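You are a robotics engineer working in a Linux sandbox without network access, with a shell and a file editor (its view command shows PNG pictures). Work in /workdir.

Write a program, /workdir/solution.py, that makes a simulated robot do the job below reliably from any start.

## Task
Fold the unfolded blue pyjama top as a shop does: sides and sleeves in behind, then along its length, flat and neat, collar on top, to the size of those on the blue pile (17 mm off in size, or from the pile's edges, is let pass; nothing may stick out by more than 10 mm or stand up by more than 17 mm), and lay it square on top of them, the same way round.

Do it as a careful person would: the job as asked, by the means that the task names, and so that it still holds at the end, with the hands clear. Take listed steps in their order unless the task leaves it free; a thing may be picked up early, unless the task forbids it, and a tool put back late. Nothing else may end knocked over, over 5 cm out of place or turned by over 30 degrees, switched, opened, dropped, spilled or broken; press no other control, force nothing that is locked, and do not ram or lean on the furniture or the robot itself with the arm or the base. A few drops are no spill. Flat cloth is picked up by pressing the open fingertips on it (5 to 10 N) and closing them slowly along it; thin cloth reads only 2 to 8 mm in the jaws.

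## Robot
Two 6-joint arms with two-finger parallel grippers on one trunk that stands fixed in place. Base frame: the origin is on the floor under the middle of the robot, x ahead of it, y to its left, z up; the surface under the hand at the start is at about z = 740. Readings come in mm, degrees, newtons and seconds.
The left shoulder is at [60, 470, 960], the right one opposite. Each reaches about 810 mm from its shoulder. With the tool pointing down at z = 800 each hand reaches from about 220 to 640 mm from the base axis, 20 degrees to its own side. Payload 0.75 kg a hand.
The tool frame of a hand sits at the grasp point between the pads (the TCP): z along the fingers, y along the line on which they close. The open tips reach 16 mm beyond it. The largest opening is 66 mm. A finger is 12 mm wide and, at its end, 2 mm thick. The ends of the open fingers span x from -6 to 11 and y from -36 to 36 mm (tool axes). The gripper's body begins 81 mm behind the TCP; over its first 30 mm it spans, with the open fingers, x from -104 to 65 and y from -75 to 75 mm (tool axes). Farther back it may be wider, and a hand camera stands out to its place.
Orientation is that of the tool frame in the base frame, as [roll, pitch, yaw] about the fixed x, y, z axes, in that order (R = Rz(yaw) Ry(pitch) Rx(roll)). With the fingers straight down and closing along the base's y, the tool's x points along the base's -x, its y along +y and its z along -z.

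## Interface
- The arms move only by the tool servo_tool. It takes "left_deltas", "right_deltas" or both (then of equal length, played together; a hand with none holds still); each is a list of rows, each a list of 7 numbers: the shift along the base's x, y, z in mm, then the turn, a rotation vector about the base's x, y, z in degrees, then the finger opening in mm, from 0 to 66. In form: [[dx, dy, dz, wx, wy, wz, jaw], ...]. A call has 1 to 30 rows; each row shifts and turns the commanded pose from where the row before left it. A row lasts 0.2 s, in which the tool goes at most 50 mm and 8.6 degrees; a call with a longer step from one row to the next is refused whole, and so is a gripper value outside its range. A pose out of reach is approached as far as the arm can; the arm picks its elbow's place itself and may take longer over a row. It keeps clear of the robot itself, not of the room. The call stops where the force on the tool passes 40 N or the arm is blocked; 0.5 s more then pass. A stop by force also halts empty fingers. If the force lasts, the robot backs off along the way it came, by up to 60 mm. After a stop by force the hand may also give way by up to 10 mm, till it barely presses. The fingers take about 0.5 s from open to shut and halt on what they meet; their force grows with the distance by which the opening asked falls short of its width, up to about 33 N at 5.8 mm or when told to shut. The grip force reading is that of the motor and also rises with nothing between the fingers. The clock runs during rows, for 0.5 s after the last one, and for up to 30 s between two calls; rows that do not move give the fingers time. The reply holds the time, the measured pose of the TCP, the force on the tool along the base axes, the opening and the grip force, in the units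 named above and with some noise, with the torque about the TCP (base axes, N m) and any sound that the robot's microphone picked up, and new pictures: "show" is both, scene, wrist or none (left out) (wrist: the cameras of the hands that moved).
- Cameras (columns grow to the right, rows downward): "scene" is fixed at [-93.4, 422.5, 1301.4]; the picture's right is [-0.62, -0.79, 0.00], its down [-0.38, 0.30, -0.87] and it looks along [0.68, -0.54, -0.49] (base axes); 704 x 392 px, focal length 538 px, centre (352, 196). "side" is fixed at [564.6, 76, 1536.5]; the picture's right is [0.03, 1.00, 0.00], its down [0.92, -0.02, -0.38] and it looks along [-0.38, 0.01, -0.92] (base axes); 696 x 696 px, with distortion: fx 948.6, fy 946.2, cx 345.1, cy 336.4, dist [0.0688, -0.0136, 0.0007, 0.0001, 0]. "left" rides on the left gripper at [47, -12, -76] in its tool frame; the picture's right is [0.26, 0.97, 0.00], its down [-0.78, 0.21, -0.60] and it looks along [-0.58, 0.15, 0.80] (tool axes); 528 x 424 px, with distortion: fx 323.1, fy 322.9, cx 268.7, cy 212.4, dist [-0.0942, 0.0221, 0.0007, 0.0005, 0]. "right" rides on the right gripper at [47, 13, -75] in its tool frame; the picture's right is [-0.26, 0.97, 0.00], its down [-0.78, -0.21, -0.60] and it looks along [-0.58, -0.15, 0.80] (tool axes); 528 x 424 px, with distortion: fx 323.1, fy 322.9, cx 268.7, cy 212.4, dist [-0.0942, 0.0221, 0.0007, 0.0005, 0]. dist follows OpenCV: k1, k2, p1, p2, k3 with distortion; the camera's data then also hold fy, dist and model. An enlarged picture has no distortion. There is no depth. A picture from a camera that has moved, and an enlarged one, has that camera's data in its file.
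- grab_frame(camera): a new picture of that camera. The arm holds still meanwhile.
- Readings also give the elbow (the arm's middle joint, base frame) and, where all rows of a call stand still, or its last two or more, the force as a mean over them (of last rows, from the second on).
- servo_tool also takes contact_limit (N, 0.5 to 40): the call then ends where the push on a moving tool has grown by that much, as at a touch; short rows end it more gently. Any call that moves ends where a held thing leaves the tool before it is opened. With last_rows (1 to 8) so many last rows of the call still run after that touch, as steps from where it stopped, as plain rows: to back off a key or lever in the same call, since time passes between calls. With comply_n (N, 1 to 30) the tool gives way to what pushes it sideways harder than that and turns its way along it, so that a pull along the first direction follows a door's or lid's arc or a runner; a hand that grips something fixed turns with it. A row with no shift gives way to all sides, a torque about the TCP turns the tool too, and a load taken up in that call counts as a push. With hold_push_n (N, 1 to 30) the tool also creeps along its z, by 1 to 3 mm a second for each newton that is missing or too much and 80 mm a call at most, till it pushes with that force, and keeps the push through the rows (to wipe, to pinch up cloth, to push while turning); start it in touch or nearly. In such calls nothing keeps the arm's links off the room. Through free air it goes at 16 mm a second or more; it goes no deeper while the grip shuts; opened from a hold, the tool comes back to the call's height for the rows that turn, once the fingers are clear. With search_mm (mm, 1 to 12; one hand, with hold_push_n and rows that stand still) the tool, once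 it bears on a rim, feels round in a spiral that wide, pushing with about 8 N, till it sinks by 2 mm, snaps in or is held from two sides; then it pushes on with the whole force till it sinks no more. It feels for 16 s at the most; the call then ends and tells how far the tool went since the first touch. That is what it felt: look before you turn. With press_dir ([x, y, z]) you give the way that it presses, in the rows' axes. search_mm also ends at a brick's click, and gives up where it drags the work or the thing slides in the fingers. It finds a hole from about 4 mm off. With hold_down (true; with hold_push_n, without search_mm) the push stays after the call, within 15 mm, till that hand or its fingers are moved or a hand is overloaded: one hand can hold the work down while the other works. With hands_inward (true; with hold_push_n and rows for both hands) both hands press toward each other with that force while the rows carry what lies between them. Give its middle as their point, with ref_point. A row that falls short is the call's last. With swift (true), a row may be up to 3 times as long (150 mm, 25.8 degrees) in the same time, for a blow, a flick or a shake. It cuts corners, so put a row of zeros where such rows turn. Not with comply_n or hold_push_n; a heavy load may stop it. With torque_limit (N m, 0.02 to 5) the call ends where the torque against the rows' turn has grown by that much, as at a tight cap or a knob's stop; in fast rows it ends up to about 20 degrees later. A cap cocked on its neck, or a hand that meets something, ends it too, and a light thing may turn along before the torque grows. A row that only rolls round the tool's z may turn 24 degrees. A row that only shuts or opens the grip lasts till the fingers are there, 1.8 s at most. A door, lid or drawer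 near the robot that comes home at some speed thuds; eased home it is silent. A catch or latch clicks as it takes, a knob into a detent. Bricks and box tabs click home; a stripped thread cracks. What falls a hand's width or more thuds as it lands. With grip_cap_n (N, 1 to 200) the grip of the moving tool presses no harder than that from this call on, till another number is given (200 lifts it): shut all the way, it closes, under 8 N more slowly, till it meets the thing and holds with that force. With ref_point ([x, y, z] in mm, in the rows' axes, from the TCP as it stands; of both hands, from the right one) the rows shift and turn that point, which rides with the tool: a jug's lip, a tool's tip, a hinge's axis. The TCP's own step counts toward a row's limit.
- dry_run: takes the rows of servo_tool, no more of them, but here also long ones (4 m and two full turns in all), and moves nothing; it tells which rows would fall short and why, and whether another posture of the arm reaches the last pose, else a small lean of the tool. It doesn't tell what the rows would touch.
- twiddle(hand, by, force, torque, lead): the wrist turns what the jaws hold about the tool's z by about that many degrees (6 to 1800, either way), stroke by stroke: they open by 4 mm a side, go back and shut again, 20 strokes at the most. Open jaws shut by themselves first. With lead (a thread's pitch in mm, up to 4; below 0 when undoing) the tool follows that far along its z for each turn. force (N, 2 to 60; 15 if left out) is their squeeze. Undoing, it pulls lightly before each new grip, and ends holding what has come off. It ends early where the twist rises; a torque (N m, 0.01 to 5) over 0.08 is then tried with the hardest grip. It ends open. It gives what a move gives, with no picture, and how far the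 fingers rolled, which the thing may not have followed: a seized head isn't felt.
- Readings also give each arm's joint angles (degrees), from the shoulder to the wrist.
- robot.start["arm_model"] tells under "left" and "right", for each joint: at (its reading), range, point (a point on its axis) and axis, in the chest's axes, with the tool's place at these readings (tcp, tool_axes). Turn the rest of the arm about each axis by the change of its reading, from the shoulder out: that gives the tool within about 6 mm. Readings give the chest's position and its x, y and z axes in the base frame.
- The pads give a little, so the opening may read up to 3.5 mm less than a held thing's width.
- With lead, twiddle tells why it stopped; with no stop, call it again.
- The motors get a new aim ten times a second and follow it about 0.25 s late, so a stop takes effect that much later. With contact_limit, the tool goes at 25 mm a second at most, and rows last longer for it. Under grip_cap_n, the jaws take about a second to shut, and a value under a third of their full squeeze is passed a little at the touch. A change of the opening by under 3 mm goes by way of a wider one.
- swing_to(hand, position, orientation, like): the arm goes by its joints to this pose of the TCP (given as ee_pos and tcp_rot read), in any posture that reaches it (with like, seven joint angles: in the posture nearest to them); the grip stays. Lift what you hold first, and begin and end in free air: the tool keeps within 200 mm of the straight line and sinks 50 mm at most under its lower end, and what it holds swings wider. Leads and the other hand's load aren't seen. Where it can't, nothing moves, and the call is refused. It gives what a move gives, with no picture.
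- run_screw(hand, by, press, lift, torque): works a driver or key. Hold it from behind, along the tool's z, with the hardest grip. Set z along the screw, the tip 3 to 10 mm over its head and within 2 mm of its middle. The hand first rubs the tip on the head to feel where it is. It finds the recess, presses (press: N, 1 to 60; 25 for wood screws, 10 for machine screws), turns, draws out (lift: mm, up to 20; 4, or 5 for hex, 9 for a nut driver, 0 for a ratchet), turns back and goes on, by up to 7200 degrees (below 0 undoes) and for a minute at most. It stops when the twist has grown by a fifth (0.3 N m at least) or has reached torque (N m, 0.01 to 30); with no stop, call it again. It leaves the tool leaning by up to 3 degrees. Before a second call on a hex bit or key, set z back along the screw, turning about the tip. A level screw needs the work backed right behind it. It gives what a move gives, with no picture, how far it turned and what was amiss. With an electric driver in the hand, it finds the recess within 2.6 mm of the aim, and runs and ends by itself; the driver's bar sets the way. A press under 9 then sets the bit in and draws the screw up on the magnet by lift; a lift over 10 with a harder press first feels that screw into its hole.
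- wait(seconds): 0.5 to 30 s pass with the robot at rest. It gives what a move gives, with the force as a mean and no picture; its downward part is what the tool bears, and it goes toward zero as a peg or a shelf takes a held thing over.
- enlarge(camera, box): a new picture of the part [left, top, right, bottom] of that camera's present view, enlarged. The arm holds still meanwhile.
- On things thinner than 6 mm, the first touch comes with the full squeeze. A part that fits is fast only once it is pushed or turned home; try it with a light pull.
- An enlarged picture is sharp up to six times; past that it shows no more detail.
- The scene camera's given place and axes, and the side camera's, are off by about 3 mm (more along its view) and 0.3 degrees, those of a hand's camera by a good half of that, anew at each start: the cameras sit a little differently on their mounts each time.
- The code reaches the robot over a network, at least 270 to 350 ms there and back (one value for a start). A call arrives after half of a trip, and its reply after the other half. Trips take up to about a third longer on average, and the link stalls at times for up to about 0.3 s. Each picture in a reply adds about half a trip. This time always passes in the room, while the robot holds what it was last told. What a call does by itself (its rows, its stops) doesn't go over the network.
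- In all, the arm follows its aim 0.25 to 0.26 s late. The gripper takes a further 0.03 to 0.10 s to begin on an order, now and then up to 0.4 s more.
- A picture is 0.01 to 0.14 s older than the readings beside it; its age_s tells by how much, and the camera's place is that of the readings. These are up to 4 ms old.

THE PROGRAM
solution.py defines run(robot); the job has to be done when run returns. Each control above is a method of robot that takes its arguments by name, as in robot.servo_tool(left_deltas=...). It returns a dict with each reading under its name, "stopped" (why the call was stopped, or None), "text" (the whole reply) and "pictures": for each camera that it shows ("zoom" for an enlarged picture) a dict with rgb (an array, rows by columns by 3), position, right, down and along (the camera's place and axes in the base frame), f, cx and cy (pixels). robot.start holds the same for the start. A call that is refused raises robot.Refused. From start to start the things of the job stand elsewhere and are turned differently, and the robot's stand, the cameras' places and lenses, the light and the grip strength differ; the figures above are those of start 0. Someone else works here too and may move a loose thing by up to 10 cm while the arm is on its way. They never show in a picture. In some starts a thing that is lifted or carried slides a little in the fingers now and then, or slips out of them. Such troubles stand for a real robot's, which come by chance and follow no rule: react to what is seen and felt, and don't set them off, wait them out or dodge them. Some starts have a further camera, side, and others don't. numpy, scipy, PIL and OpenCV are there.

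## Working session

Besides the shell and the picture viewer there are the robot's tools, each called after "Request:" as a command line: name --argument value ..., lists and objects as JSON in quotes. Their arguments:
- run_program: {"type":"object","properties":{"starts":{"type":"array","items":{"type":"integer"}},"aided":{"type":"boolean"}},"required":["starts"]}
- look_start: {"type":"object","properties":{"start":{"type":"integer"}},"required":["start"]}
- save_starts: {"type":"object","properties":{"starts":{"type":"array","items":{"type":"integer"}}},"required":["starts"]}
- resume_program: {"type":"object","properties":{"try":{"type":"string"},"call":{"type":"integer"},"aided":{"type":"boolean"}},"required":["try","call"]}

Start 0 reads:
time_s: 0.0
left_ee_pos: [351.4, 227.4, 1043.6]
left_tcp_rot: [179.5, -0.5, -180.0]
left_force: [0.6, 0.1, 0.2]
left_wrist_torque: [-0.02, -0.01, 0.0]
left_finger_gap: 65.9
left_gripper_force: 0.2
left_joint angles: [39.8, 4.3, 0.0, 87.9, 0.0, 88.6, 39.7]
left_elbow: [123.0, 417.9, 1254.9]
right_ee_pos: [342.3, -88.9, 986.7]
right_tcp_rot: [-179.5, -0.4, -180.0]
right_force: [0.3, -0.2, -0.7]
right_wrist_torque: [0.0, 0.02, 0.05]
right_finger_gap: 65.9
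right_gripper_force: 0.1
right_joint angles: [53.5, 24.2, 0.0, 70.1, 0.0, 86.3, 53.4]
right_elbow: [166.0, -327.1, 1209.1]
chest position: [-0.0, 0.1, 960.2]
chest axes: [[1.0, 0.0, 0.0], [0.0, 1.0, 0.0], [0.0, 0.0, 1.0]]
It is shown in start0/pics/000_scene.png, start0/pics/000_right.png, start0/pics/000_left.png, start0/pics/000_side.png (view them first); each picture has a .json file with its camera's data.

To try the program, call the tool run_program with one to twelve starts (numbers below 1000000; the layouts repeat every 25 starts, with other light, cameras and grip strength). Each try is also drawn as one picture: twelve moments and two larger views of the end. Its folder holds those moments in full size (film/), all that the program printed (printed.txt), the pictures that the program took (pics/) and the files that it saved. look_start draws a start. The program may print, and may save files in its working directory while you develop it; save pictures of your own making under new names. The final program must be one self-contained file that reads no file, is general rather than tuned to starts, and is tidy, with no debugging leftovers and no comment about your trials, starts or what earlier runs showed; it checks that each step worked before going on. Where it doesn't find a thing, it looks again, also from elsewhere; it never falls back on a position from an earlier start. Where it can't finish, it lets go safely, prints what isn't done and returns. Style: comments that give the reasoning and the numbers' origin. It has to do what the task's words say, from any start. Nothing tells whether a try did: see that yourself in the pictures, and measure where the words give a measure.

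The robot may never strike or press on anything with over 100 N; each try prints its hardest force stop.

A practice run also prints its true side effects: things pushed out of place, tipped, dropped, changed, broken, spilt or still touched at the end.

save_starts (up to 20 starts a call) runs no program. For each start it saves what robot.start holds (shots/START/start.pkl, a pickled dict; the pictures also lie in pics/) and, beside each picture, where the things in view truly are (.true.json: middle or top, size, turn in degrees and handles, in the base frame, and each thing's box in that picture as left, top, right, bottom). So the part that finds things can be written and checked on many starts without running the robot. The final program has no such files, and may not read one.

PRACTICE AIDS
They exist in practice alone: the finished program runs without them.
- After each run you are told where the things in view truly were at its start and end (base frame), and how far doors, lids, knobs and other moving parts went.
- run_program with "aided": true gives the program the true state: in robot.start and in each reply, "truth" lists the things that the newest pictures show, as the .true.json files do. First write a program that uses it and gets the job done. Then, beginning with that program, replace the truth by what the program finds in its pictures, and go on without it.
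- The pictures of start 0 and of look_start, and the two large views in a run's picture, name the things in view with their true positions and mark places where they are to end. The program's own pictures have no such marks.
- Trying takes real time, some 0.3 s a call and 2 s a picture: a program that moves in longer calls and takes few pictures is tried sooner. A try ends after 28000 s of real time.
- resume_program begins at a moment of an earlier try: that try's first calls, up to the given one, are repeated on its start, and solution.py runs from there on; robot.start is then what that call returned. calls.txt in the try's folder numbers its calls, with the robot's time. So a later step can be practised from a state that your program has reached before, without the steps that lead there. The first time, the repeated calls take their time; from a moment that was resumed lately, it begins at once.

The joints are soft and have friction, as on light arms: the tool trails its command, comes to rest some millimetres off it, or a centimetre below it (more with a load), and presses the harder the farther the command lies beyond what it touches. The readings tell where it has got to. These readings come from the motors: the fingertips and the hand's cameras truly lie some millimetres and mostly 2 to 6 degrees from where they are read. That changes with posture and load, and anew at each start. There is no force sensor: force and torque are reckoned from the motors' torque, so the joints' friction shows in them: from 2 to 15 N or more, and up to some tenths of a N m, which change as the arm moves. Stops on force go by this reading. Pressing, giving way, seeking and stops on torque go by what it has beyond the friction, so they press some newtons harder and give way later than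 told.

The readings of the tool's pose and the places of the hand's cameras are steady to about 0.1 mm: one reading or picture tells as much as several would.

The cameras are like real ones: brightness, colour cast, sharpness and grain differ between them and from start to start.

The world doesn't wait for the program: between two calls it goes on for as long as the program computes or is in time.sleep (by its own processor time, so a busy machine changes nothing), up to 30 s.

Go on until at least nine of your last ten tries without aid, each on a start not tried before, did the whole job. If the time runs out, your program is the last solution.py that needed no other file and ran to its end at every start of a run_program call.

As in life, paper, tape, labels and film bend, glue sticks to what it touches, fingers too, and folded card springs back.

```bash
cd /workdir; ls -laR . | head -50; cat start0/pics/*.json; nproc; free -g; python3 -c "import cv2, scipy, numpy; print(cv2.__version__, scipy.__version__, numpy.__version__)"
```

```text
.:
total 16
drwxr-xr-x  4 agent agent 4096 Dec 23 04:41 .
drwxr-xr-x 22 root  root  4096 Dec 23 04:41 ..
drwxr-xr-x  2 agent agent 4096 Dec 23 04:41 pics
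drwxr-xr-x  3 agent agent 4096 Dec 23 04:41 start0

./pics:
total 8
drwxr-xr-x 2 agent agent 4096 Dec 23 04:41 .
drwxr-xr-x 4 agent agent 4096 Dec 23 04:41 ..

./start0:
total 12
drwxr-xr-x 3 agent agent 4096 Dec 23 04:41 .
drwxr-xr-x 4 agent agent 4096 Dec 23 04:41 ..
drwxr-xr-x 2 agent agent 4096 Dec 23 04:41 pics

./start0/pics:
total 1576
drwxr-xr-x 2 agent agent   4096 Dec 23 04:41 .
drwxr-xr-x 3 agent agent   4096 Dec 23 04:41 ..
-rw-r--r-- 1 agent agent    270 Jan  1  1970 000_left.json
-rw-r--r-- 1 agent agent 245844 Jan  1  1970 000_left.png
-rw-r--r-- 1 agent agent    274 Jan  1  1970 000_right.json
-rw-r--r-- 1 agent agent 271799 Jan  1  1970 000_right.png
-rw-r--r-- 1 agent agent    196 Jan  1  1970 000_scene.json
-rw-r--r-- 1 agent agent 425385 Jan  1  1970 000_scene.png
-rw-r--r-- 1 agent agent    271 Jan  1  1970 000_side.json
-rw-r--r-- 1 agent agent 635647 Jan  1  1970 000_side.png
{"position": [305.2, 214.1, 1119.0], "right": [-0.255, 0.9669, 0.0088], "down": [0.781, 0.2006, 0.5914], "along": [0.57, 0.1577, -0.8064], "f": 323.1, "cx": 268.7, "cy": 212.4, "fy": 322.9, "dist": [-0.0942, 0.0221, 0.0007, 0.0005, 0], "model": "radial", "age_s": 0.051}{"position": [296.1, -76.3, 1062.8], "right": [0.2566, 0.9664, -0.012], "down": [0.779, -0.1995, 0.5944], "along": [0.5721, -0.1619, -0.8041], "f": 323.1, "cx": 268.7, "cy": 212.4, "fy": 322.9, "dist": [-0.0942, 0.0221, 0.0007, 0.0005, 0], "model": "radial", "age_s": 0.051}{"position": [-93.4, 422.5, 1301.4], "right": [-0.6194, -0.785, 0.0], "down": [-0.3844, 0.3034, -0.8719], "along": [0.6845, -0.5401, -0.4897], "f": 538.5, "cx": 352.0, "cy": 196.0, "age_s": 0.059}{"position": [564.6, 76.0, 1536.5], "right": [0.0257, 0.9997, 0.0], "down": [0.9234, -0.0237, -0.383], "along": [-0.3829, 0.0098, -0.9238], "f": 948.6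, "cx": 345.1, "cy": 336.4, "fy": 946.2, "dist": [0.0688, -0.0136, 0.0007, 0.0001, 0], "model": "radial", "age_s": 0.047}2
               total        used        free      shared  buff/cache   available
Mem:               3           0           3           0           0           3
Swap:              0           0           0
4.12.0 1.16.1 2.3.5
```

View /workdir/start0/pics/000_scene.png

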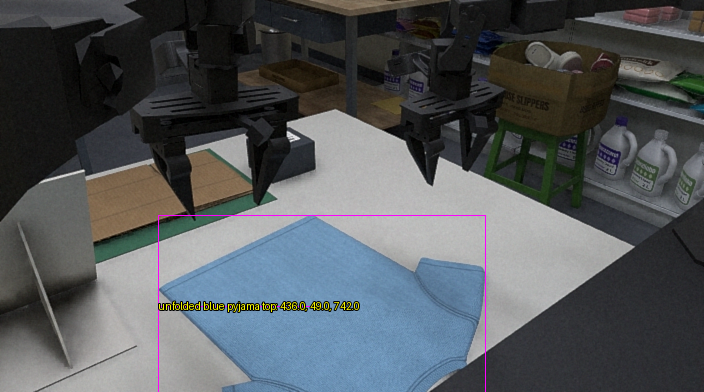

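View /workdir/start0/pics/000_side.png

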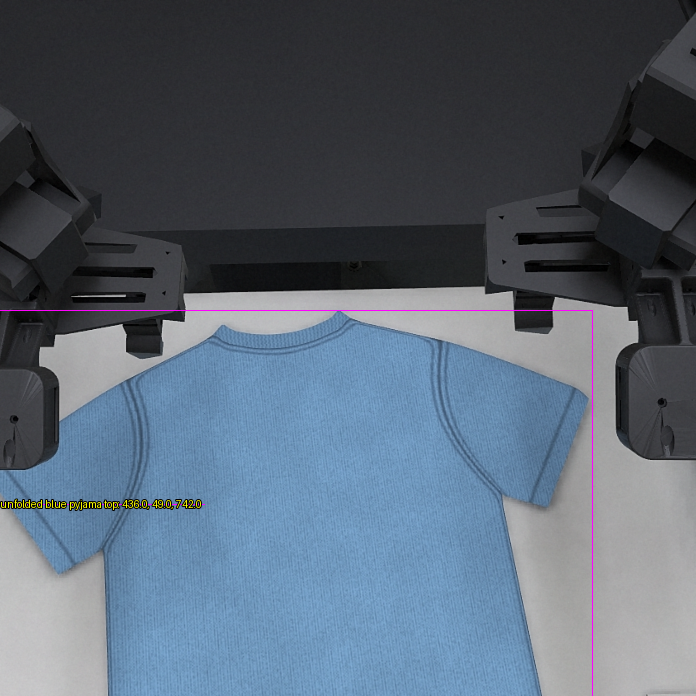

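View /workdir/start0/pics/000_left.png

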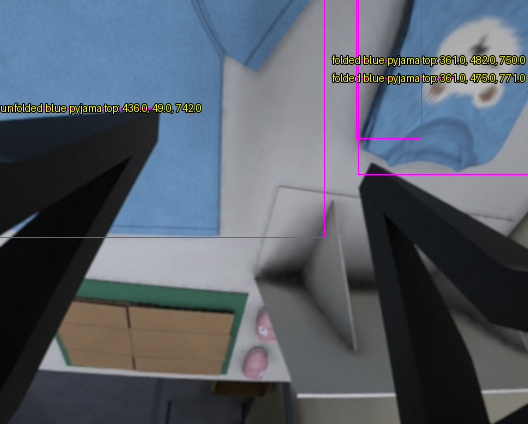

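View /workdir/start0/pics/000_right.png

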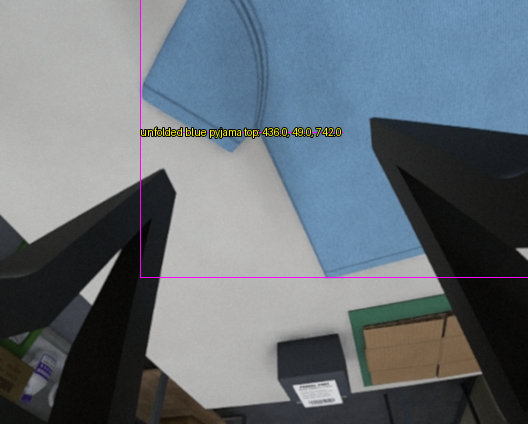

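Request:
save_starts --starts '[0,1,2,3,4,5,6,7,8,9,10,11,12,13,14,15,16,17,18,19]'

```text
shots/0: start.pkl, pics/000_scene.true.json, pics/000_right.true.json, pics/000_left.true.json, pics/000_side.true.json
shots/1: start.pkl, pics/000_scene.true.json, pics/000_right.true.json, pics/000_left.true.json, pics/000_side.true.json
shots/2: start.pkl, pics/000_scene.true.json, pics/000_right.true.json, pics/000_left.true.json, pics/000_side.true.json
shots/3: start.pkl, pics/000_scene.true.json, pics/000_right.true.json, pics/000_left.true.json, pics/000_side.true.json
shots/4: start.pkl, pics/000_scene.true.json, pics/000_right.true.json, pics/000_left.true.json, pics/000_side.true.json
shots/5: start.pkl, pics/000_scene.true.json, pics/000_right.true.json, pics/000_left.true.json, pics/000_side.true.json
shots/6: start.pkl, pics/000_scene.true.json, pics/000_right.true.json, pics/000_left.true.json, pics/000_side.true.json
shots/7: start.pkl, pics/000_scene.true.json, pics/000_right.true.json, pics/000_left.true.json, pics/000_side.true.json
shots/8: start.pkl, pics/000_scene.true.json, pics/000_right.true.json, pics/000_left.true.json, pics/000_side.true.json
shots/9: start.pkl, pics/000_scene.true.json, pics/000_right.true.json, pics/000_left.true.json, pics/000_side.true.json
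shots/10: start.pkl, pics/000_scene.true.json, pics/000_right.true.json, pics/000_left.true.json, pics/000_side.true.json
shots/11: start.pkl, pics/000_scene.true.json, pics/000_right.true.json, pics/000_left.true.json, pics/000_side.true.json
shots/12: start.pkl, pics/000_scene.true.json, pics/000_right.true.json, pics/000_left.true.json, pics/000_side.true.json
shots/13: start.pkl, pics/000_scene.true.json, pics/000_right.true.json, pics/000_left.true.json, pics/000_side.true.json
shots/14: start.pkl, pics/000_scene.true.json, pics/000_right.true.json, pics/000_left.true.json, pics/000_side.true.json
shots/15: start.pkl, pics/000_scene.true.json, pics/000_right.true.json, pics/000_left.true.json, pics/000_side.true.json
shots/16: start.pkl, pics/000_scene.true.json, pics/000_right.true.json, pics/000_left.true.json, pics/000_side.true.json
shots/17: start.pkl, pics/000_scene.true.json, pics/000_right.true.json, pics/000_left.true.json, pics/000_side.true.json
shots/18: start.pkl, pics/000_scene.true.json, pics/000_right.true.json, pics/000_left.true.json, pics/000_side.true.json
shots/19: start.pkl, pics/000_scene.true.json, pics/000_right.true.json, pics/000_left.true.json, pics/000_side.true.json
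```

```bash
cd /workdir; ls shots/0 shots/0/pics; cat shots/0/pics/*.true.json; python3 -c "
import pickle,pprint
s=pickle.load(open('shots/0/start.pkl','rb'))
for k,v in s.items():
    if k=='pictures':
        for c,p in v.items(): print(c,{a:(b if a!='rgb' else b.shape) for a,b in p.items()})
    else: print(k); pprint.pprint(v,width=200)
"
```

```text
shots/0:
pics
start.pkl

shots/0/pics:
000_left.json
000_left.png
000_left.true.json
000_right.json
000_right.png
000_right.true.json
000_scene.json
000_scene.png
000_scene.true.json
000_side.json
000_side.png
000_side.true.json
{"time_s": 0.0, "things": [{"name": "unfolded blue pyjama top", "centre": [436.0, 49.0, 742.0], "corners": [[349.0, -214.0, 743.0], [684.0, -91.0, 742.0], [648.0, 240.0, 742.0], [295.0, 288.0, 743.0]], "top_z": 748.0, "own_corners": [[648.0, 240.0, 742.0], [684.0, -91.0, 742.0], [349.0, -214.0, 743.0], [295.0, 288.0, 743.0]], "lies_open": 1.0, "neck": [234.0, 27.0, 742.0], "box": [-10, -16, 324, 237]}, {"name": "folded blue pyjama top", "centre": [361.0, 475.0, 771.0], "size": [189.0, 229.0, 21.0], "yaw": -84.0, "tilt": 0, "foot_top_z": [761.0, 782.0], "box": [358, -15, 548, 174]}, {"name": "folded blue pyjama top", "centre": [361.0, 482.0, 750.0], "size": [189.0, 229.0, 21.0], "yaw": -87.0, "tilt": 0, "foot_top_z": [738.0, 762.0], "box": [356, -15, 421, 138]}]}{"time_s": 0.0, "things": [{"name": "unfolded blue pyjama top", "centre": [436.0, 49.0, 742.0], "corners": [[349.0, -214.0, 743.0], [684.0, -91.0, 742.0], [648.0, 240.0, 742.0], [295.0, 288.0, 743.0]], "top_z": 748.0, "own_corners": [[648.0, 240.0, 742.0], [684.0, -91.0, 742.0], [349.0, -214.0, 743.0], [295.0, 288.0, 743.0]], "lies_open": 1.0, "neck": [234.0, 27.0, 742.0], "box": [140, -13, 547, 277]}, {"name": "folded blue pyjama top",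 "centre": [361.0, 475.0, 771.0], "size": [189.0, 229.0, 21.0], "yaw": -84.0, "tilt": 0, "foot_top_z": [761.0, 782.0]}, {"name": "folded blue pyjama top", "centre": [361.0, 482.0, 750.0], "size": [189.0, 229.0, 21.0], "yaw": -87.0, "tilt": 0, "foot_top_z": [738.0, 762.0]}]}{"time_s": 0.0, "things": [{"name": "unfolded blue pyjama top", "centre": [436.0, 49.0, 742.0], "corners": [[349.0, -214.0, 743.0], [684.0, -91.0, 742.0], [648.0, 240.0, 742.0], [295.0, 288.0, 743.0]], "top_z": 748.0, "own_corners": [[648.0, 240.0, 742.0], [684.0, -91.0, 742.0], [349.0, -214.0, 743.0], [295.0, 288.0, 743.0]], "lies_open": 1.0, "neck": [234.0, 27.0, 742.0], "box": [158, 215, 485, 392]}, {"name": "folded blue pyjama top", "centre": [361.0, 475.0, 771.0], "size": [189.0, 229.0, 21.0], "yaw": -84.0, "tilt": 0, "foot_top_z": [761.0, 782.0]}, {"name": "folded blue pyjama top", "centre": [361.0, 482.0, 750.0], "size": [189.0, 229.0, 21.0], "yaw": -87.0, "tilt": 0, "foot_top_z": [738.0, 762.0]}]}{"time_s": 0.0, "things": [{"name": "unfolded blue pyjama top", "centre": [436.0, 49.0, 742.0], "corners": [[349.0, -214.0, 743.0], [684.0, -91.0, 742.0], [648.0, 240.0, 742.0], [295.0, 288.0, 743.0]], "top_z": 748.0, "own_corners": [[648.0, 240.0, 742.0], [684.0, -91.0, 742.0], [349.0, -214.0, 743.0], [295.0, 288.0, 743.0]], "lies_open": 1.0, "neck": [234.0, 27.0, 742.0], "box": [-14, 310, 592, 701]}, {"name": "folded blue pyjama top", "centre": [361.0, 475.0, 771.0], "size": [189.0, 229.0, 21.0], "yaw": -84.0, "tilt": 0, "foot_top_z": [761.0, 782.0]}, {"name": "folded blue pyjama top", "centre": [361.0, 482.0, 750.0], "size": [189.0, 229.0, 21.0], "yaw": -87.0, "tilt": 0, "foot_top_z": [738.0, 762.0]}]}stopped
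None
text
('time_s: 0.0\n'
 'left_ee_pos: [351.4, 227.4, 1043.6]\n'
 'left_tcp_rot: [179.5, -0.5, -180.0]\n'
 'left_force: [0.6, 0.1, 0.2]\n'
 'left_wrist_torque: [-0.02, -0.01, 0.0]\n'
 'left_finger_gap: 65.9\n'
 'left_gripper_force: 0.2\n'
 'left_joint angles: [39.8, 4.3, 0.0, 87.9, 0.0, 88.6, 39.7]\n'
 'left_elbow: [123.0, 417.9, 1254.9]\n'
 'right_ee_pos: [342.3, -88.9, 986.7]\n'
 'right_tcp_rot: [-179.5, -0.4, -180.0]\n'
 'right_force: [0.3, -0.2, -0.7]\n'
 'right_wrist_torque: [0.0, 0.02, 0.05]\n'
 'right_finger_gap: 65.9\n'
 'right_gripper_force: 0.1\n'
 'right_joint angles: [53.5, 24.2, 0.0, 70.1, 0.0, 86.3, 53.4]\n'
 'right_elbow: [166.0, -327.1, 1209.1]\n'
 'chest position: [-0.0, 0.1, 960.2]\n'
 'chest axes: [[1.0, 0.0, 0.0], [0.0, 1.0, 0.0], [0.0, 0.0, 1.0]]')
time_s
0.0
left_ee_pos
[351.4, 227.4, 1043.6]
left_tcp_rot
[179.5, -0.5, -180.0]
left_force
[0.6, 0.1, 0.2]
left_wrist_torque
[-0.02, -0.01, 0.0]
left_finger_gap
65.9
left_gripper_force
0.2
left_joint angles
[39.8, 4.3, 0.0, 87.9, 0.0, 88.6, 39.7]
left_elbow
[123.0, 417.9, 1254.9]
right_ee_pos
[342.3, -88.9, 986.7]
right_tcp_rot
[-179.5, -0.4, -180.0]
right_force
[0.3, -0.2, -0.7]
right_wrist_torque
[0.0, 0.02, 0.05]
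right_finger_gap
65.9
right_gripper_force
0.1
right_joint angles
[53.5, 24.2, 0.0, 70.1, 0.0, 86.3, 53.4]
right_elbow
[166.0, -327.1, 1209.1]
chest position
[-0.0, 0.1, 960.2]
chest axes
[[1.0, 0.0, 0.0], [0.0, 1.0, 0.0], [0.0, 0.0, 1.0]]
scene {'position': array([ -93.4,  422.5, 1301.4]), 'right': array([-0.6194, -0.785 ,  0.    ]), 'down': array([-0.3844,  0.3034, -0.8719]), 'along': array([ 0.6845, -0.5401, -0.4897]), 'f': 538.5, 'cx': 352.0, 'cy': 196.0, 'age_s': 0.059, 'rgb': (392, 704, 3)}
right {'position': array([ 296.1,  -76.3, 1062.8]), 'right': array([ 0.2566,  0.9664, -0.012 ]), 'down': array([ 0.779 , -0.1995,  0.5944]), 'along': array([ 0.5721, -0.1619, -0.8041]), 'f': 323.1, 'cx': 268.7, 'cy': 212.4, 'fy': 322.9, 'dist': array([-0.0942,  0.0221,  0.0007,  0.0005,  0.    ]), 'model': 'radial', 'age_s': 0.051, 'rgb': (424, 528, 3)}
left {'position': array([ 305.2,  214.1, 1119. ]), 'right': array([-0.255 ,  0.9669,  0.0088]), 'down': array([0.781 , 0.2006, 0.5914]), 'along': array([ 0.57  ,  0.1577, -0.8064]), 'f': 323.1, 'cx': 268.7, 'cy': 212.4, 'fy': 322.9, 'dist': array([-0.0942,  0.0221,  0.0007,  0.0005,  0.    ]), 'model': 'radial', 'age_s': 0.051, 'rgb': (424, 528, 3)}
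side {'position': array([ 564.6,   76. , 1536.5]), 'right': array([0.0257, 0.9997, 0.    ]), 'down': array([ 0.9234, -0.0237, -0.383 ]), 'along': array([-0.3829,  0.0098, -0.9238]), 'f': 948.6, 'cx': 345.1, 'cy': 336.4, 'fy': 946.2, 'dist': array([ 0.0688, -0.0136,  0.0007,  0.0001,  0.    ]), 'model': 'radial', 'age_s': 0.047, 'rgb': (696, 696, 3)}
arm_model
{'left': {'at': [39.77, 4.31, 0.0, 87.86, -0.01, 88.57, 39.69],
          'axis': [[0.0, 0.0, -1.0], [0.6397, 0.7687, 0.0], [0.0, 0.0, 0.0], [0.6397, 0.7687, 0.0], [-0.7681, 0.6392, 0.0378], [0.6397, 0.7687, 0.0003], [0.0097, -0.0084, 0.9999]],
          'point': [[60.0, 470.0, -48.0], [60.0, 470.0, 0.0], [60.0, 470.0, 0.0], [123.0, 417.6, 294.7], [276.6, 289.8, 287.1], [353.4, 225.8, 283.3], [352.4, 226.7, 178.6]],
          'range': [[-175.0, 175.0], [-104.0, 70.0], [0.0, 0.0], [2.0, 178.0], [-175.0, 175.0], [-105.0, 126.0], [-175.0, 175.0]],
          'slides': [False, False, False, False, False, False, False],
          'tcp': [351.5, 227.5, 83.6],
          'tool_axes': [[-1.0, 0.0005, 0.0089], [0.0005, 1.0, 0.0084], [-0.0089, 0.0084, -0.9999]]},
 'right': {'at': [53.46, 24.23, 0.0, 70.09, 0.0, 86.35, 53.44],
           'axis': [[0.0, 0.0, 1.0], [-0.8034, 0.5954, 0.0], [0.0, 0.0, 0.0], [-0.8034, 0.5954, 0.0], [0.5937, 0.8012, -0.0753], [-0.8034, 0.5954, 0.0001], [-0.007, -0.0093, -0.9999]],
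           'point': [[60.0, -470.0, -48.1], [60.0, -470.0, 0.0], [60.0, -470.0, 0.0], [165.6, -327.4, 249.1], [284.4, -167.2, 234.1], [343.8, -87.1, 226.5], [343.0, -88.1, 121.8]],
           'range': [[-175.0, 175.0], [-104.0, 70.0], [0.0, 0.0], [2.0, 178.0], [-175.0, 175.0], [-105.0, 126.0], [-175.0, 175.0]],
           'slides': [False, False, False, False, False, False, False],
           'tcp': [342.4, -89.0, 26.8],
           'tool_axes': [[-1.0, 0.0005, 0.0062], [0.0004, 1.0, -0.0093], [-0.0062, -0.0093, -0.9999]]}}
```

Request:
look_start --start 1

```text
time_s: 0.0
left_ee_pos: [277.0, 87.5, 1069.6]
left_tcp_rot: [179.3, -0.4, -180.0]
left_force: [-0.5, 0.8, 0.1]
left_wrist_torque: [0.03, 0.02, -0.02]
left_finger_gap: 66.0
left_gripper_force: 0.0
left_joint angles: [60.4, 17.2, 0.0, 65.1, 0.0, 98.6, 60.4]
left_elbow: [131.9, 344.2, 1229.0]
right_ee_pos: [368.8, -197.8, 1035.3]
right_tcp_rot: [-179.7, -0.4, -179.8]
right_force: [0.2, 0.2, -1.3]
right_wrist_torque: [-0.02, 0.01, -0.01]
right_finger_gap: 66.0
right_gripper_force: 0.0
right_joint angles: [41.4, 10.6, 0.0, 81.0, 0.0, 88.8, 41.1]
right_elbow: [144.9, -395.0, 1243.9]
chest position: [0.0, -0.1, 959.9]
chest axes: [[1.0, -0.0004, 0.0], [0.0004, 1.0, 0.0], [0.0, 0.0, 1.0]]
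pictures: runs/002_start1/pics/000_scene.png, runs/002_start1/pics/000_right.png, runs/002_start1/pics/000_left.png, runs/002_start1/pics/000_side.png
```

```bash
cd /workdir; cat > summ.py <<'E'
import pickle, json, glob, numpy as np, cv2, sys
rows=[]
for i in range(25):
    try: s=pickle.load(open(f'shots/{i}/start.pkl','rb'))
    except: continue
    th={}
    for f in glob.glob(f'shots/{i}/pics/*.true.json'):
        for t in json.load(open(f))['things']:
            th[(t['name'],tuple(t.get('centre',[])))]=t
    print('==',i, list(s['pictures']), 'L',s['left_ee_pos'],'R',s['right_ee_pos'],'chest',s['chest position'], 'scene',s['pictures']['scene']['position'],s['pictures']['scene']['along'], 'side', s['pictures'].get('side',{}).get('position'), s['arm_model']['left']['point'][1])
    for k,t in th.items():
        t=dict(t); t.pop('box',None); t.pop('corners',None)
        print('   ',t)
E
python3 summ.py
```

```text
== 0 ['scene', 'right', 'left', 'side'] L [351.4, 227.4, 1043.6] R [342.3, -88.9, 986.7] chest [-0.0, 0.1, 960.2] scene [ -93.4  422.5 1301.4] [ 0.6845 -0.5401 -0.4897] side [ 564.6   76.  1536.5] [60.0, 470.0, 0.0]
    {'name': 'unfolded blue pyjama top', 'centre': [436.0, 49.0, 742.0], 'top_z': 748.0, 'own_corners': [[648.0, 240.0, 742.0], [684.0, -91.0, 742.0], [349.0, -214.0, 743.0], [295.0, 288.0, 743.0]], 'lies_open': 1.0, 'neck': [234.0, 27.0, 742.0]}
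    {'name': 'folded blue pyjama top', 'centre': [361.0, 475.0, 771.0], 'size': [189.0, 229.0, 21.0], 'yaw': -84.0, 'tilt': 0, 'foot_top_z': [761.0, 782.0]}
    {'name': 'folded blue pyjama top', 'centre': [361.0, 482.0, 750.0], 'size': [189.0, 229.0, 21.0], 'yaw': -87.0, 'tilt': 0, 'foot_top_z': [738.0, 762.0]}
== 1 ['scene', 'right', 'left', 'side'] L [277.0, 87.5, 1069.6] R [368.8, -197.8, 1035.3] chest [0.0, -0.1, 959.9] scene [ 887.5 -122.1 1244. ] [-0.846   0.0904 -0.5255] side [  42.8   26.8 1542.8] [60.0, 470.0, 0.0]
    {'name': 'unfolded blue pyjama top', 'centre': [436.0, -69.0, 742.0], 'top_z': 750.0, 'own_corners': [[628.0, 142.0, 742.0], [697.0, -184.0, 742.0], [376.0, -339.0, 743.0], [273.0, 154.0, 742.0]], 'lies_open': 1.0, 'neck': [238.0, -110.0, 742.0]}
    {'name': 'folded blue pyjama top', 'centre': [328.0, 397.0, 771.0], 'size': [189.0, 229.0, 21.0], 'yaw': -67.0, 'tilt': 0, 'foot_top_z': [761.0, 782.0]}
    {'name': 'folded blue pyjama top', 'centre': [325.0, 400.0, 750.0], 'size': [189.0, 229.0, 21.0], 'yaw': -70.0, 'tilt': 0, 'foot_top_z': [738.0, 762.0]}
== 2 ['scene', 'right', 'left', 'side'] L [379.9, 175.4, 1001.2] R [338.8, -101.2, 1042.3] chest [0.1, 0.0, 959.9] scene [ 884.5  109.3 1268.9] [-0.8315 -0.1006 -0.5464] side [ 115.   204.1 1562.1] [60.0, 470.0, 0.0]
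    {'name': 'unfolded blue pyjama top', 'centre': [437.0, -27.0, 742.0], 'top_z': 748.0, 'own_corners': [[647.0, 166.0, 742.0], [687.0, -164.0, 742.0], [354.0, -291.0, 743.0], [292.0, 210.0, 743.0]], 'lies_open': 1.0, 'neck': [236.0, -52.0, 742.0]}
    {'name': 'folded blue pyjama top', 'centre': [332.0, 406.0, 771.0], 'size': [189.0, 229.0, 21.0], 'yaw': -115.0, 'tilt': 0, 'foot_top_z': [761.0, 782.0]}
    {'name': 'folded blue pyjama top', 'centre': [330.0, 415.0, 750.0], 'size': [189.0, 229.0, 21.0], 'yaw': -118.0, 'tilt': 0, 'foot_top_z': [738.0, 762.0]}
    {'name': 'parcel leaflet', 'centre': [591.0, 470.0, 873.0], 'size': [420.0, 193.0, 265.0], 'yaw': 90.0, 'tilt': 0, 'foot_top_z': [740.0, 1005.0]}
== 3 ['scene', 'right', 'left', 'side'] L [280.7, 71.6, 1048.2] R [323.6, -143.9, 1042.5] chest [0.1, -0.0, 959.8] scene [ 815.5   38.  1392.8] [-0.6943 -0.0998 -0.7128] side [ 201.5  -35.3 1582.7] [60.0, 470.0, 0.0]
    {'name': 'unfolded blue pyjama top', 'centre': [467.0, -88.0, 742.0], 'top_z': 748.0, 'own_corners': [[709.0, 63.0, 742.0], [687.0, -269.0, 742.0], [336.0, -332.0, 743.0], [369.0, 171.0, 743.0]], 'lies_open': 1.0, 'neck': [264.0, -75.0, 742.0]}
    {'name': 'folded blue pyjama top', 'centre': [356.0, 378.0, 771.0], 'size': [189.0, 229.0, 21.0], 'yaw': -82.0, 'tilt': 0, 'foot_top_z': [761.0, 782.0]}
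    {'name': 'folded blue pyjama top', 'centre': [356.0, 386.0, 750.0], 'size': [189.0, 229.0, 21.0], 'yaw': -84.0, 'tilt': 0, 'foot_top_z': [738.0, 762.0]}
== 4 ['scene', 'right', 'left', 'side'] L [317.6, 157.7, 1046.4] R [329.3, -131.2, 1048.5] chest [-0.1, -0.1, 960.0] scene [1129.6   49.3 1509.1] [-0.8055 -0.0351 -0.5915] side [ 334.4  -26.7 1596.8] [60.0, 470.0, 0.0]
    {'name': 'unfolded blue pyjama top', 'centre': [414.0, -56.0, 742.0], 'top_z': 749.0, 'own_corners': [[601.0, 160.0, 742.0], [678.0, -164.0, 742.0], [362.0, -327.0, 743.0], [244.0, 163.0, 742.0]], 'lies_open': 1.0, 'neck': [217.0, -103.0, 742.0]}
    {'name': 'folded blue pyjama top', 'centre': [335.0, 398.0, 771.0], 'size': [189.0, 229.0, 21.0], 'yaw': -77.0, 'tilt': 0, 'foot_top_z': [761.0, 782.0]}
    {'name': 'folded blue pyjama top', 'centre': [334.0, 407.0, 750.0], 'size': [189.0, 229.0, 21.0], 'yaw': -80.0, 'tilt': 0, 'foot_top_z': [738.0, 762.0]}
== 5 ['scene', 'right', 'left', 'side'] L [362.8, 208.5, 1022.3] R [393.9, -139.4, 974.9] chest [-0.0, -0.0, 960.0] scene [ 768.    15.1 1391.2] [-0.6973  0.0296 -0.7162] side [  27.6   38.9 1543.1] [60.0, 470.0, 0.0]
    {'name': 'unfolded blue pyjama top', 'centre': [416.0, -10.0, 742.0], 'top_z': 749.0, 'own_corners': [[628.0, 181.0, 742.0], [664.0, -150.0, 742.0], [331.0, -272.0, 742.0], [275.0, 229.0, 743.0]], 'lies_open': 1.0, 'neck': [214.0, -32.0, 742.0]}
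    {'name': 'folded blue pyjama top', 'centre': [323.0, 401.0, 771.0], 'size': [189.0, 229.0, 21.0], 'yaw': -70.0, 'tilt': 0, 'foot_top_z': [761.0, 782.0]}
    {'name': 'folded blue pyjama top', 'centre': [321.0, 405.0, 750.0], 'size': [189.0, 229.0, 21.0], 'yaw': -73.0, 'tilt': 0, 'foot_top_z': [738.0, 762.0]}
    {'name': 'parcel leaflet', 'centre': [591.0, 470.0, 873.0], 'size': [420.0, 193.0, 265.0], 'yaw': 90.0, 'tilt': 0, 'foot_top_z': [740.0, 1005.0]}
== 6 ['scene', 'right', 'left', 'side'] L [340.1, 100.0, 1031.8] R [415.8, -251.7, 978.3] chest [-0.1, -0.2, 960.0] scene [ 803.5  -67.1 1380.9] [-0.7089 -0.0242 -0.7049] side [  55.3  -32.9 1528.1] [60.0, 470.0, 0.0]
    {'name': 'unfolded blue pyjama top', 'centre': [432.0, -68.0, 742.0], 'top_z': 749.0, 'own_corners': [[645.0, 121.0, 742.0], [679.0, -210.0, 742.0], [343.0, -330.0, 743.0], [292.0, 172.0, 743.0]], 'lies_open': 1.0, 'neck': [230.0, -88.0, 742.0]}
    {'name': 'folded blue pyjama top', 'centre': [356.0, 394.0, 771.0], 'size': [189.0, 229.0, 21.0], 'yaw': -96.0, 'tilt': 0, 'foot_top_z': [761.0, 782.0]}
    {'name': 'folded blue pyjama top', 'centre': [354.0, 392.0, 750.0], 'size': [189.0, 229.0, 21.0], 'yaw': -99.0, 'tilt': 0, 'foot_top_z': [738.0, 762.0]}
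== 7 ['scene', 'right', 'left', 'side'] L [325.9, 139.1, 1042.3] R [329.9, -127.7, 1031.6] chest [0.0, 0.0, 959.9] scene [ 742.7  -44.4 1414.4] [-0.66    0.0762 -0.7473] side [  10.8  120.4 1898.8] [60.0, 470.0, 0.0]
    {'name': 'unfolded blue pyjama top', 'centre': [420.0, -24.0, 742.0], 'top_z': 748.0, 'own_corners': [[613.0, 186.0, 742.0], [680.0, -141.0, 742.0], [359.0, -295.0, 743.0], [256.0, 199.0, 743.0]], 'lies_open': 1.0, 'neck': [221.0, -65.0, 742.0]}
    {'name': 'folded blue pyjama top', 'centre': [326.0, 400.0, 771.0], 'size': [189.0, 229.0, 21.0], 'yaw': -75.0, 'tilt': 0, 'foot_top_z': [761.0, 782.0]}
    {'name': 'folded blue pyjama top', 'centre': [325.0, 409.0, 750.0], 'size': [189.0, 229.0, 21.0], 'yaw': -78.0, 'tilt': 0, 'foot_top_z': [738.0, 762.0]}
== 8 ['scene', 'right', 'left', 'side'] L [331.4, 124.8, 993.2] R [374.3, -186.1, 972.6] chest [-0.1, 0.0, 959.9] scene [ 783.5  221.1 1326.7] [-0.6838 -0.3725 -0.6274] side [ 197.3 -105.1 1565.8] [60.0, 470.0, 0.0]
    {'name': 'unfolded blue pyjama top', 'centre': [429.0, -53.0, 742.0], 'top_z': 750.0, 'own_corners': [[643.0, 136.0, 742.0], [676.0, -195.0, 742.0], [341.0, -315.0, 743.0], [289.0, 187.0, 743.0]], 'lies_open': 1.0, 'neck': [227.0, -73.0, 742.0]}
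    {'name': 'folded blue pyjama top', 'centre': [386.0, 369.0, 771.0], 'size': [189.0, 229.0, 21.0], 'yaw': -97.0, 'tilt': 0, 'foot_top_z': [761.0, 782.0]}
    {'name': 'folded blue pyjama top', 'centre': [385.0, 366.0, 750.0], 'size': [189.0, 229.0, 21.0], 'yaw': -100.0, 'tilt': 0, 'foot_top_z': [738.0, 762.0]}
== 9 ['scene', 'right', 'left', 'side'] L [329.0, 131.3, 1051.5] R [339.0, -102.6, 1018.0] chest [0.0, -0.1, 960.0] scene [ -58.9 -356.4 1363.2] [ 0.557   0.587  -0.5875] side [ 470.3  120.7 1559.6] [60.0, 470.0, 0.0]
    {'name': 'unfolded blue pyjama top', 'centre': [420.0, -13.0, 742.0], 'top_z': 748.0, 'own_corners': [[630.0, 180.0, 742.0], [669.0, -151.0, 742.0], [336.0, -277.0, 743.0], [276.0, 224.0, 743.0]], 'lies_open': 1.0, 'neck': [219.0, -37.0, 742.0]}
    {'name': 'folded blue pyjama top', 'centre': [333.0, 405.0, 771.0], 'size': [189.0, 229.0, 21.0], 'yaw': -71.0, 'tilt': 0, 'foot_top_z': [761.0, 782.0]}
    {'name': 'folded blue pyjama top', 'centre': [331.0, 411.0, 750.0], 'size': [189.0, 229.0, 21.0], 'yaw': -74.0, 'tilt': 0, 'foot_top_z': [738.0, 762.0]}
== 10 ['scene', 'right', 'left', 'side'] L [319.5, 152.7, 1023.9] R [278.3, -81.5, 1058.4] chest [0.0, -0.1, 960.0] scene [ 843.2 -533.8 1579.4] [-0.5131  0.5248 -0.6792] side [ 341.9  -49.2 1598.5] [60.0, 470.0, 0.0]
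    {'name': 'unfolded blue pyjama top', 'centre': [407.0, -57.0, 742.0], 'top_z': 748.0, 'own_corners': [[639.0, 109.0, 742.0], [638.0, -224.0, 742.0], [292.0, -309.0, 743.0], [292.0, 196.0, 743.0]], 'lies_open': 1.0, 'neck': [204.0, -57.0, 742.0]}
    {'name': 'folded blue pyjama top', 'centre': [343.0, 382.0, 771.0], 'size': [189.0, 229.0, 21.0], 'yaw': -89.0, 'tilt': 0, 'foot_top_z': [761.0, 782.0]}
    {'name': 'folded blue pyjama top', 'centre': [341.0, 385.0, 750.0], 'size': [189.0, 229.0, 21.0], 'yaw': -92.0, 'tilt': 0, 'foot_top_z': [738.0, 762.0]}
== 11 ['scene', 'right', 'left', 'side'] L [339.3, 102.9, 1044.1] R [439.6, -290.2, 1018.1] chest [0.1, -0.2, 960.0] scene [ 924.9   -8.6 1266.3] [-0.8282 -0.1365 -0.5435] side [ 176.1  -85.7 1593.6] [60.0, 470.0, 0.0]
    {'name': 'unfolded blue pyjama top', 'centre': [457.0, -65.0, 742.0], 'top_z': 748.0, 'own_corners': [[678.0, 116.0, 742.0], [698.0, -216.0, 742.0], [358.0, -324.0, 743.0], [327.0, 180.0, 743.0]], 'lies_open': 1.0, 'neck': [254.0, -77.0, 742.0]}
    {'name': 'folded blue pyjama top', 'centre': [358.0, 376.0, 771.0], 'size': [189.0, 229.0, 21.0], 'yaw': -96.0, 'tilt': 0, 'foot_top_z': [761.0, 782.0]}
    {'name': 'folded blue pyjama top', 'centre': [356.0, 374.0, 750.0], 'size': [189.0, 229.0, 21.0], 'yaw': -99.0, 'tilt': 0, 'foot_top_z': [738.0, 762.0]}
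== 12 ['scene', 'right', 'left', 'side'] L [307.4, 176.0, 1077.6] R [326.0, -138.1, 1018.3] chest [0.0, -0.1, 959.9] scene [ 818.  -106.4 1312.1] [-0.7641  0.1939 -0.6152] side [  84.4 -163.8 1538.8] [60.0, 470.0, 0.0]
    {'name': 'unfolded blue pyjama top', 'centre': [409.0, -23.0, 742.0], 'top_z': 748.0, 'own_corners': [[626.0, 163.0, 742.0], [654.0, -169.0, 742.0], [315.0, -284.0, 743.0], [273.0, 219.0, 743.0]], 'lies_open': 1.0, 'neck': [207.0, -40.0, 742.0]}
    {'name': 'folded blue pyjama top', 'centre': [327.0, 446.0, 771.0], 'size': [189.0, 229.0, 21.0], 'yaw': -105.0, 'tilt': 0, 'foot_top_z': [761.0, 782.0]}
    {'name': 'folded blue pyjama top', 'centre': [325.0, 448.0, 750.0], 'size': [189.0, 229.0, 21.0], 'yaw': -107.0, 'tilt': 0, 'foot_top_z': [738.0, 762.0]}
== 13 ['scene', 'right', 'left', 'side'] L [325.5, 139.3, 1040.0] R [336.7, -108.2, 1029.6] chest [-0.0, 0.0, 960.0] scene [1088.1  200.8 1551.3] [-0.7569 -0.1843 -0.627 ] side [ 125.5   -9.8 1579.8] [60.0, 470.0, 0.0]
    {'name': 'unfolded blue pyjama top', 'centre': [432.0, -38.0, 742.0], 'top_z': 748.0, 'own_corners': [[629.0, 168.0, 742.0], [690.0, -159.0, 742.0], [365.0, -307.0, 743.0], [273.0, 189.0, 743.0]], 'lies_open': 1.0, 'neck': [233.0, -76.0, 742.0]}
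    {'name': 'folded blue pyjama top', 'centre': [342.0, 403.0, 771.0], 'size': [189.0, 229.0, 21.0], 'yaw': -95.0, 'tilt': 0, 'foot_top_z': [761.0, 782.0]}
    {'name': 'folded blue pyjama top', 'centre': [340.0, 402.0, 750.0], 'size': [189.0, 229.0, 21.0], 'yaw': -97.0, 'tilt': 0, 'foot_top_z': [738.0, 762.0]}
== 14 ['scene', 'right', 'left', 'side'] L [344.9, 80.6, 1041.5] R [353.2, -223.9, 1076.7] chest [-0.1, -0.2, 960.1] scene [ 796.9 -426.6 1267.6] [-0.6744  0.4976 -0.5455] side [ 186.8  -22.8 1573. ] [60.0, 470.0, 0.0]
    {'name': 'unfolded blue pyjama top', 'centre': [474.0, -83.0, 742.0], 'top_z': 748.0, 'own_corners': [[715.0, 70.0, 742.0], [695.0, -262.0, 742.0], [345.0, -328.0, 743.0], [374.0, 176.0, 743.0]], 'lies_open': 1.0, 'neck': [271.0, -71.0, 742.0]}
    {'name': 'folded blue pyjama top', 'centre': [348.0, 359.0, 771.0], 'size': [189.0, 229.0, 21.0], 'yaw': -86.0, 'tilt': 0, 'foot_top_z': [761.0, 782.0]}
    {'name': 'folded blue pyjama top', 'centre': [349.0, 364.0, 750.0], 'size': [189.0, 229.0, 21.0], 'yaw': -88.0, 'tilt': 0, 'foot_top_z': [738.0, 762.0]}
== 15 ['scene', 'right', 'left', 'side'] L [322.9, 144.8, 1022.5] R [316.6, -159.2, 1058.7] chest [-0.2, 0.0, 960.1] scene [ 682.9 -450.9 1246.5] [-0.5656  0.6433 -0.516 ] side [ 149.6   63.4 1576.2] [60.0, 470.0, 0.0]
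    {'name': 'unfolded blue pyjama top', 'centre': [429.0, -21.0, 742.0], 'top_z': 748.0, 'own_corners': [[633.0, 178.0, 742.0], [683.0, -151.0, 742.0], [353.0, -288.0, 743.0], [277.0, 211.0, 743.0]], 'lies_open': 1.0, 'neck': [228.0, -52.0, 742.0]}
    {'name': 'folded blue pyjama top', 'centre': [330.0, 440.0, 771.0], 'size': [189.0, 229.0, 21.0], 'yaw': -83.0, 'tilt': 0, 'foot_top_z': [761.0, 782.0]}
    {'name': 'folded blue pyjama top', 'centre': [330.0, 447.0, 750.0], 'size': [189.0, 229.0, 21.0], 'yaw': -85.0, 'tilt': 0, 'foot_top_z': [738.0, 762.0]}
== 16 ['scene', 'right', 'left', 'side'] L [421.2, 321.9, 1005.3] R [336.7, -110.1, 1050.1] chest [0.1, 0.1, 960.0] scene [1072.4  475.2 1548. ] [-0.7191 -0.3646 -0.5916] side [  45.8   25.  1586.7] [60.0, 470.0, 0.0]
    {'name': 'unfolded blue pyjama top', 'centre': [432.0, 18.0, 742.0], 'top_z': 748.0, 'own_corners': [[633.0, 220.0, 742.0], [688.0, -108.0, 742.0], [360.0, -250.0, 743.0], [277.0, 248.0, 743.0]], 'lies_open': 1.0, 'neck': [232.0, -15.0, 742.0]}
    {'name': 'folded blue pyjama top', 'centre': [329.0, 463.0, 771.0], 'size': [189.0, 229.0, 21.0], 'yaw': -108.0, 'tilt': 0, 'foot_top_z': [761.0, 782.0]}
    {'name': 'folded blue pyjama top', 'centre': [327.0, 468.0, 750.0], 'size': [189.0, 229.0, 21.0], 'yaw': -111.0, 'tilt': 0, 'foot_top_z': [738.0, 762.0]}
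    {'name': 'parcel leaflet', 'centre': [591.0, 520.0, 873.0], 'size': [420.0, 193.0, 265.0], 'yaw': 90.0, 'tilt': 0, 'foot_top_z': [740.0, 1005.0]}
== 17 ['scene', 'right', 'left', 'side'] L [329.1, 130.7, 987.5] R [274.5, -93.4, 1071.6] chest [0.1, 0.1, 960.0] scene [ 822.1   94.9 1330.6] [-0.7671 -0.105  -0.6329] side [  97.1  110.3 1562.5] [60.0, 470.0, 0.0]
    {'name': 'unfolded blue pyjama top', 'centre': [423.0, -19.0, 742.0], 'top_z': 748.0, 'own_corners': [[626.0, 181.0, 742.0], [677.0, -148.0, 742.0], [348.0, -286.0, 743.0], [271.0, 212.0, 743.0]], 'lies_open': 1.0, 'neck': [223.0, -50.0, 742.0]}
    {'name': 'folded blue pyjama top', 'centre': [336.0, 408.0, 771.0], 'size': [189.0, 229.0, 21.0], 'yaw': -94.0, 'tilt': 0, 'foot_top_z': [761.0, 782.0]}
    {'name': 'folded blue pyjama top', 'centre': [335.0, 408.0, 750.0], 'size': [189.0, 229.0, 21.0], 'yaw': -96.0, 'tilt': 0, 'foot_top_z': [738.0, 762.0]}
== 18 ['scene', 'right', 'left', 'side'] L [321.2, 150.1, 1057.1] R [336.7, -109.1, 998.0] chest [0.0, 0.0, 960.0] scene [ 710.2  -11.2 1455.8] [-0.5868  0.1246 -0.8001] side [ 9.9700e+01 -4.0000e-01  1.5708e+03] [60.0, 470.0, 0.0]
    {'name': 'unfolded blue pyjama top', 'centre': [432.0, -21.0, 742.0], 'top_z': 750.0, 'own_corners': [[661.0, 148.0, 742.0], [665.0, -185.0, 742.0], [322.0, -274.0, 742.0], [314.0, 230.0, 743.0]], 'lies_open': 1.0, 'neck': [229.0, -24.0, 742.0]}
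    {'name': 'folded blue pyjama top', 'centre': [344.0, 369.0, 771.0], 'size': [189.0, 229.0, 21.0], 'yaw': -88.0, 'tilt': 0, 'foot_top_z': [761.0, 782.0]}
    {'name': 'folded blue pyjama top', 'centre': [343.0, 373.0, 750.0], 'size': [189.0, 229.0, 21.0], 'yaw': -90.0, 'tilt': 0, 'foot_top_z': [738.0, 762.0]}
== 19 ['scene', 'right', 'left', 'side'] L [327.3, 135.5, 1054.5] R [326.8, -136.2, 1018.9] chest [-0.1, 0.0, 960.0] scene [1097.5 -156.2 1568.3] [-0.7421  0.1489 -0.6535] side [ 151.8  120.  1557.4] [60.0, 470.0, 0.0]
    {'name': 'unfolded blue pyjama top', 'centre': [441.0, -62.0, 742.0], 'top_z': 748.0, 'own_corners': [[645.0, 137.0, 742.0], [695.0, -192.0, 742.0], [365.0, -329.0, 743.0], [289.0, 170.0, 743.0]], 'lies_open': 1.0, 'neck': [240.0, -93.0, 742.0]}
    {'name': 'folded blue pyjama top', 'centre': [394.0, 370.0, 771.0], 'size': [189.0, 229.0, 21.0], 'yaw': -95.0, 'tilt': 0, 'foot_top_z': [761.0, 782.0]}
    {'name': 'folded blue pyjama top', 'centre': [392.0, 369.0, 750.0], 'size': [189.0, 229.0, 21.0], 'yaw': -98.0, 'tilt': 0, 'foot_top_z': [738.0, 762.0]}
```

Request:
save_starts --starts '[20,21,22,23,24]'

```text
shots/20: start.pkl, pics/000_scene.true.json, pics/000_right.true.json, pics/000_left.true.json, pics/000_side.true.json
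shots/21: start.pkl, pics/000_scene.true.json, pics/000_right.true.json, pics/000_left.true.json, pics/000_side.true.json
shots/22: start.pkl, pics/000_scene.true.json, pics/000_right.true.json, pics/000_left.true.json, pics/000_side.true.json
shots/23: start.pkl, pics/000_scene.true.json, pics/000_right.true.json, pics/000_left.true.json, pics/000_side.true.json
shots/24: start.pkl, pics/000_scene.true.json, pics/000_right.true.json, pics/000_left.true.json, pics/000_side.true.json
```

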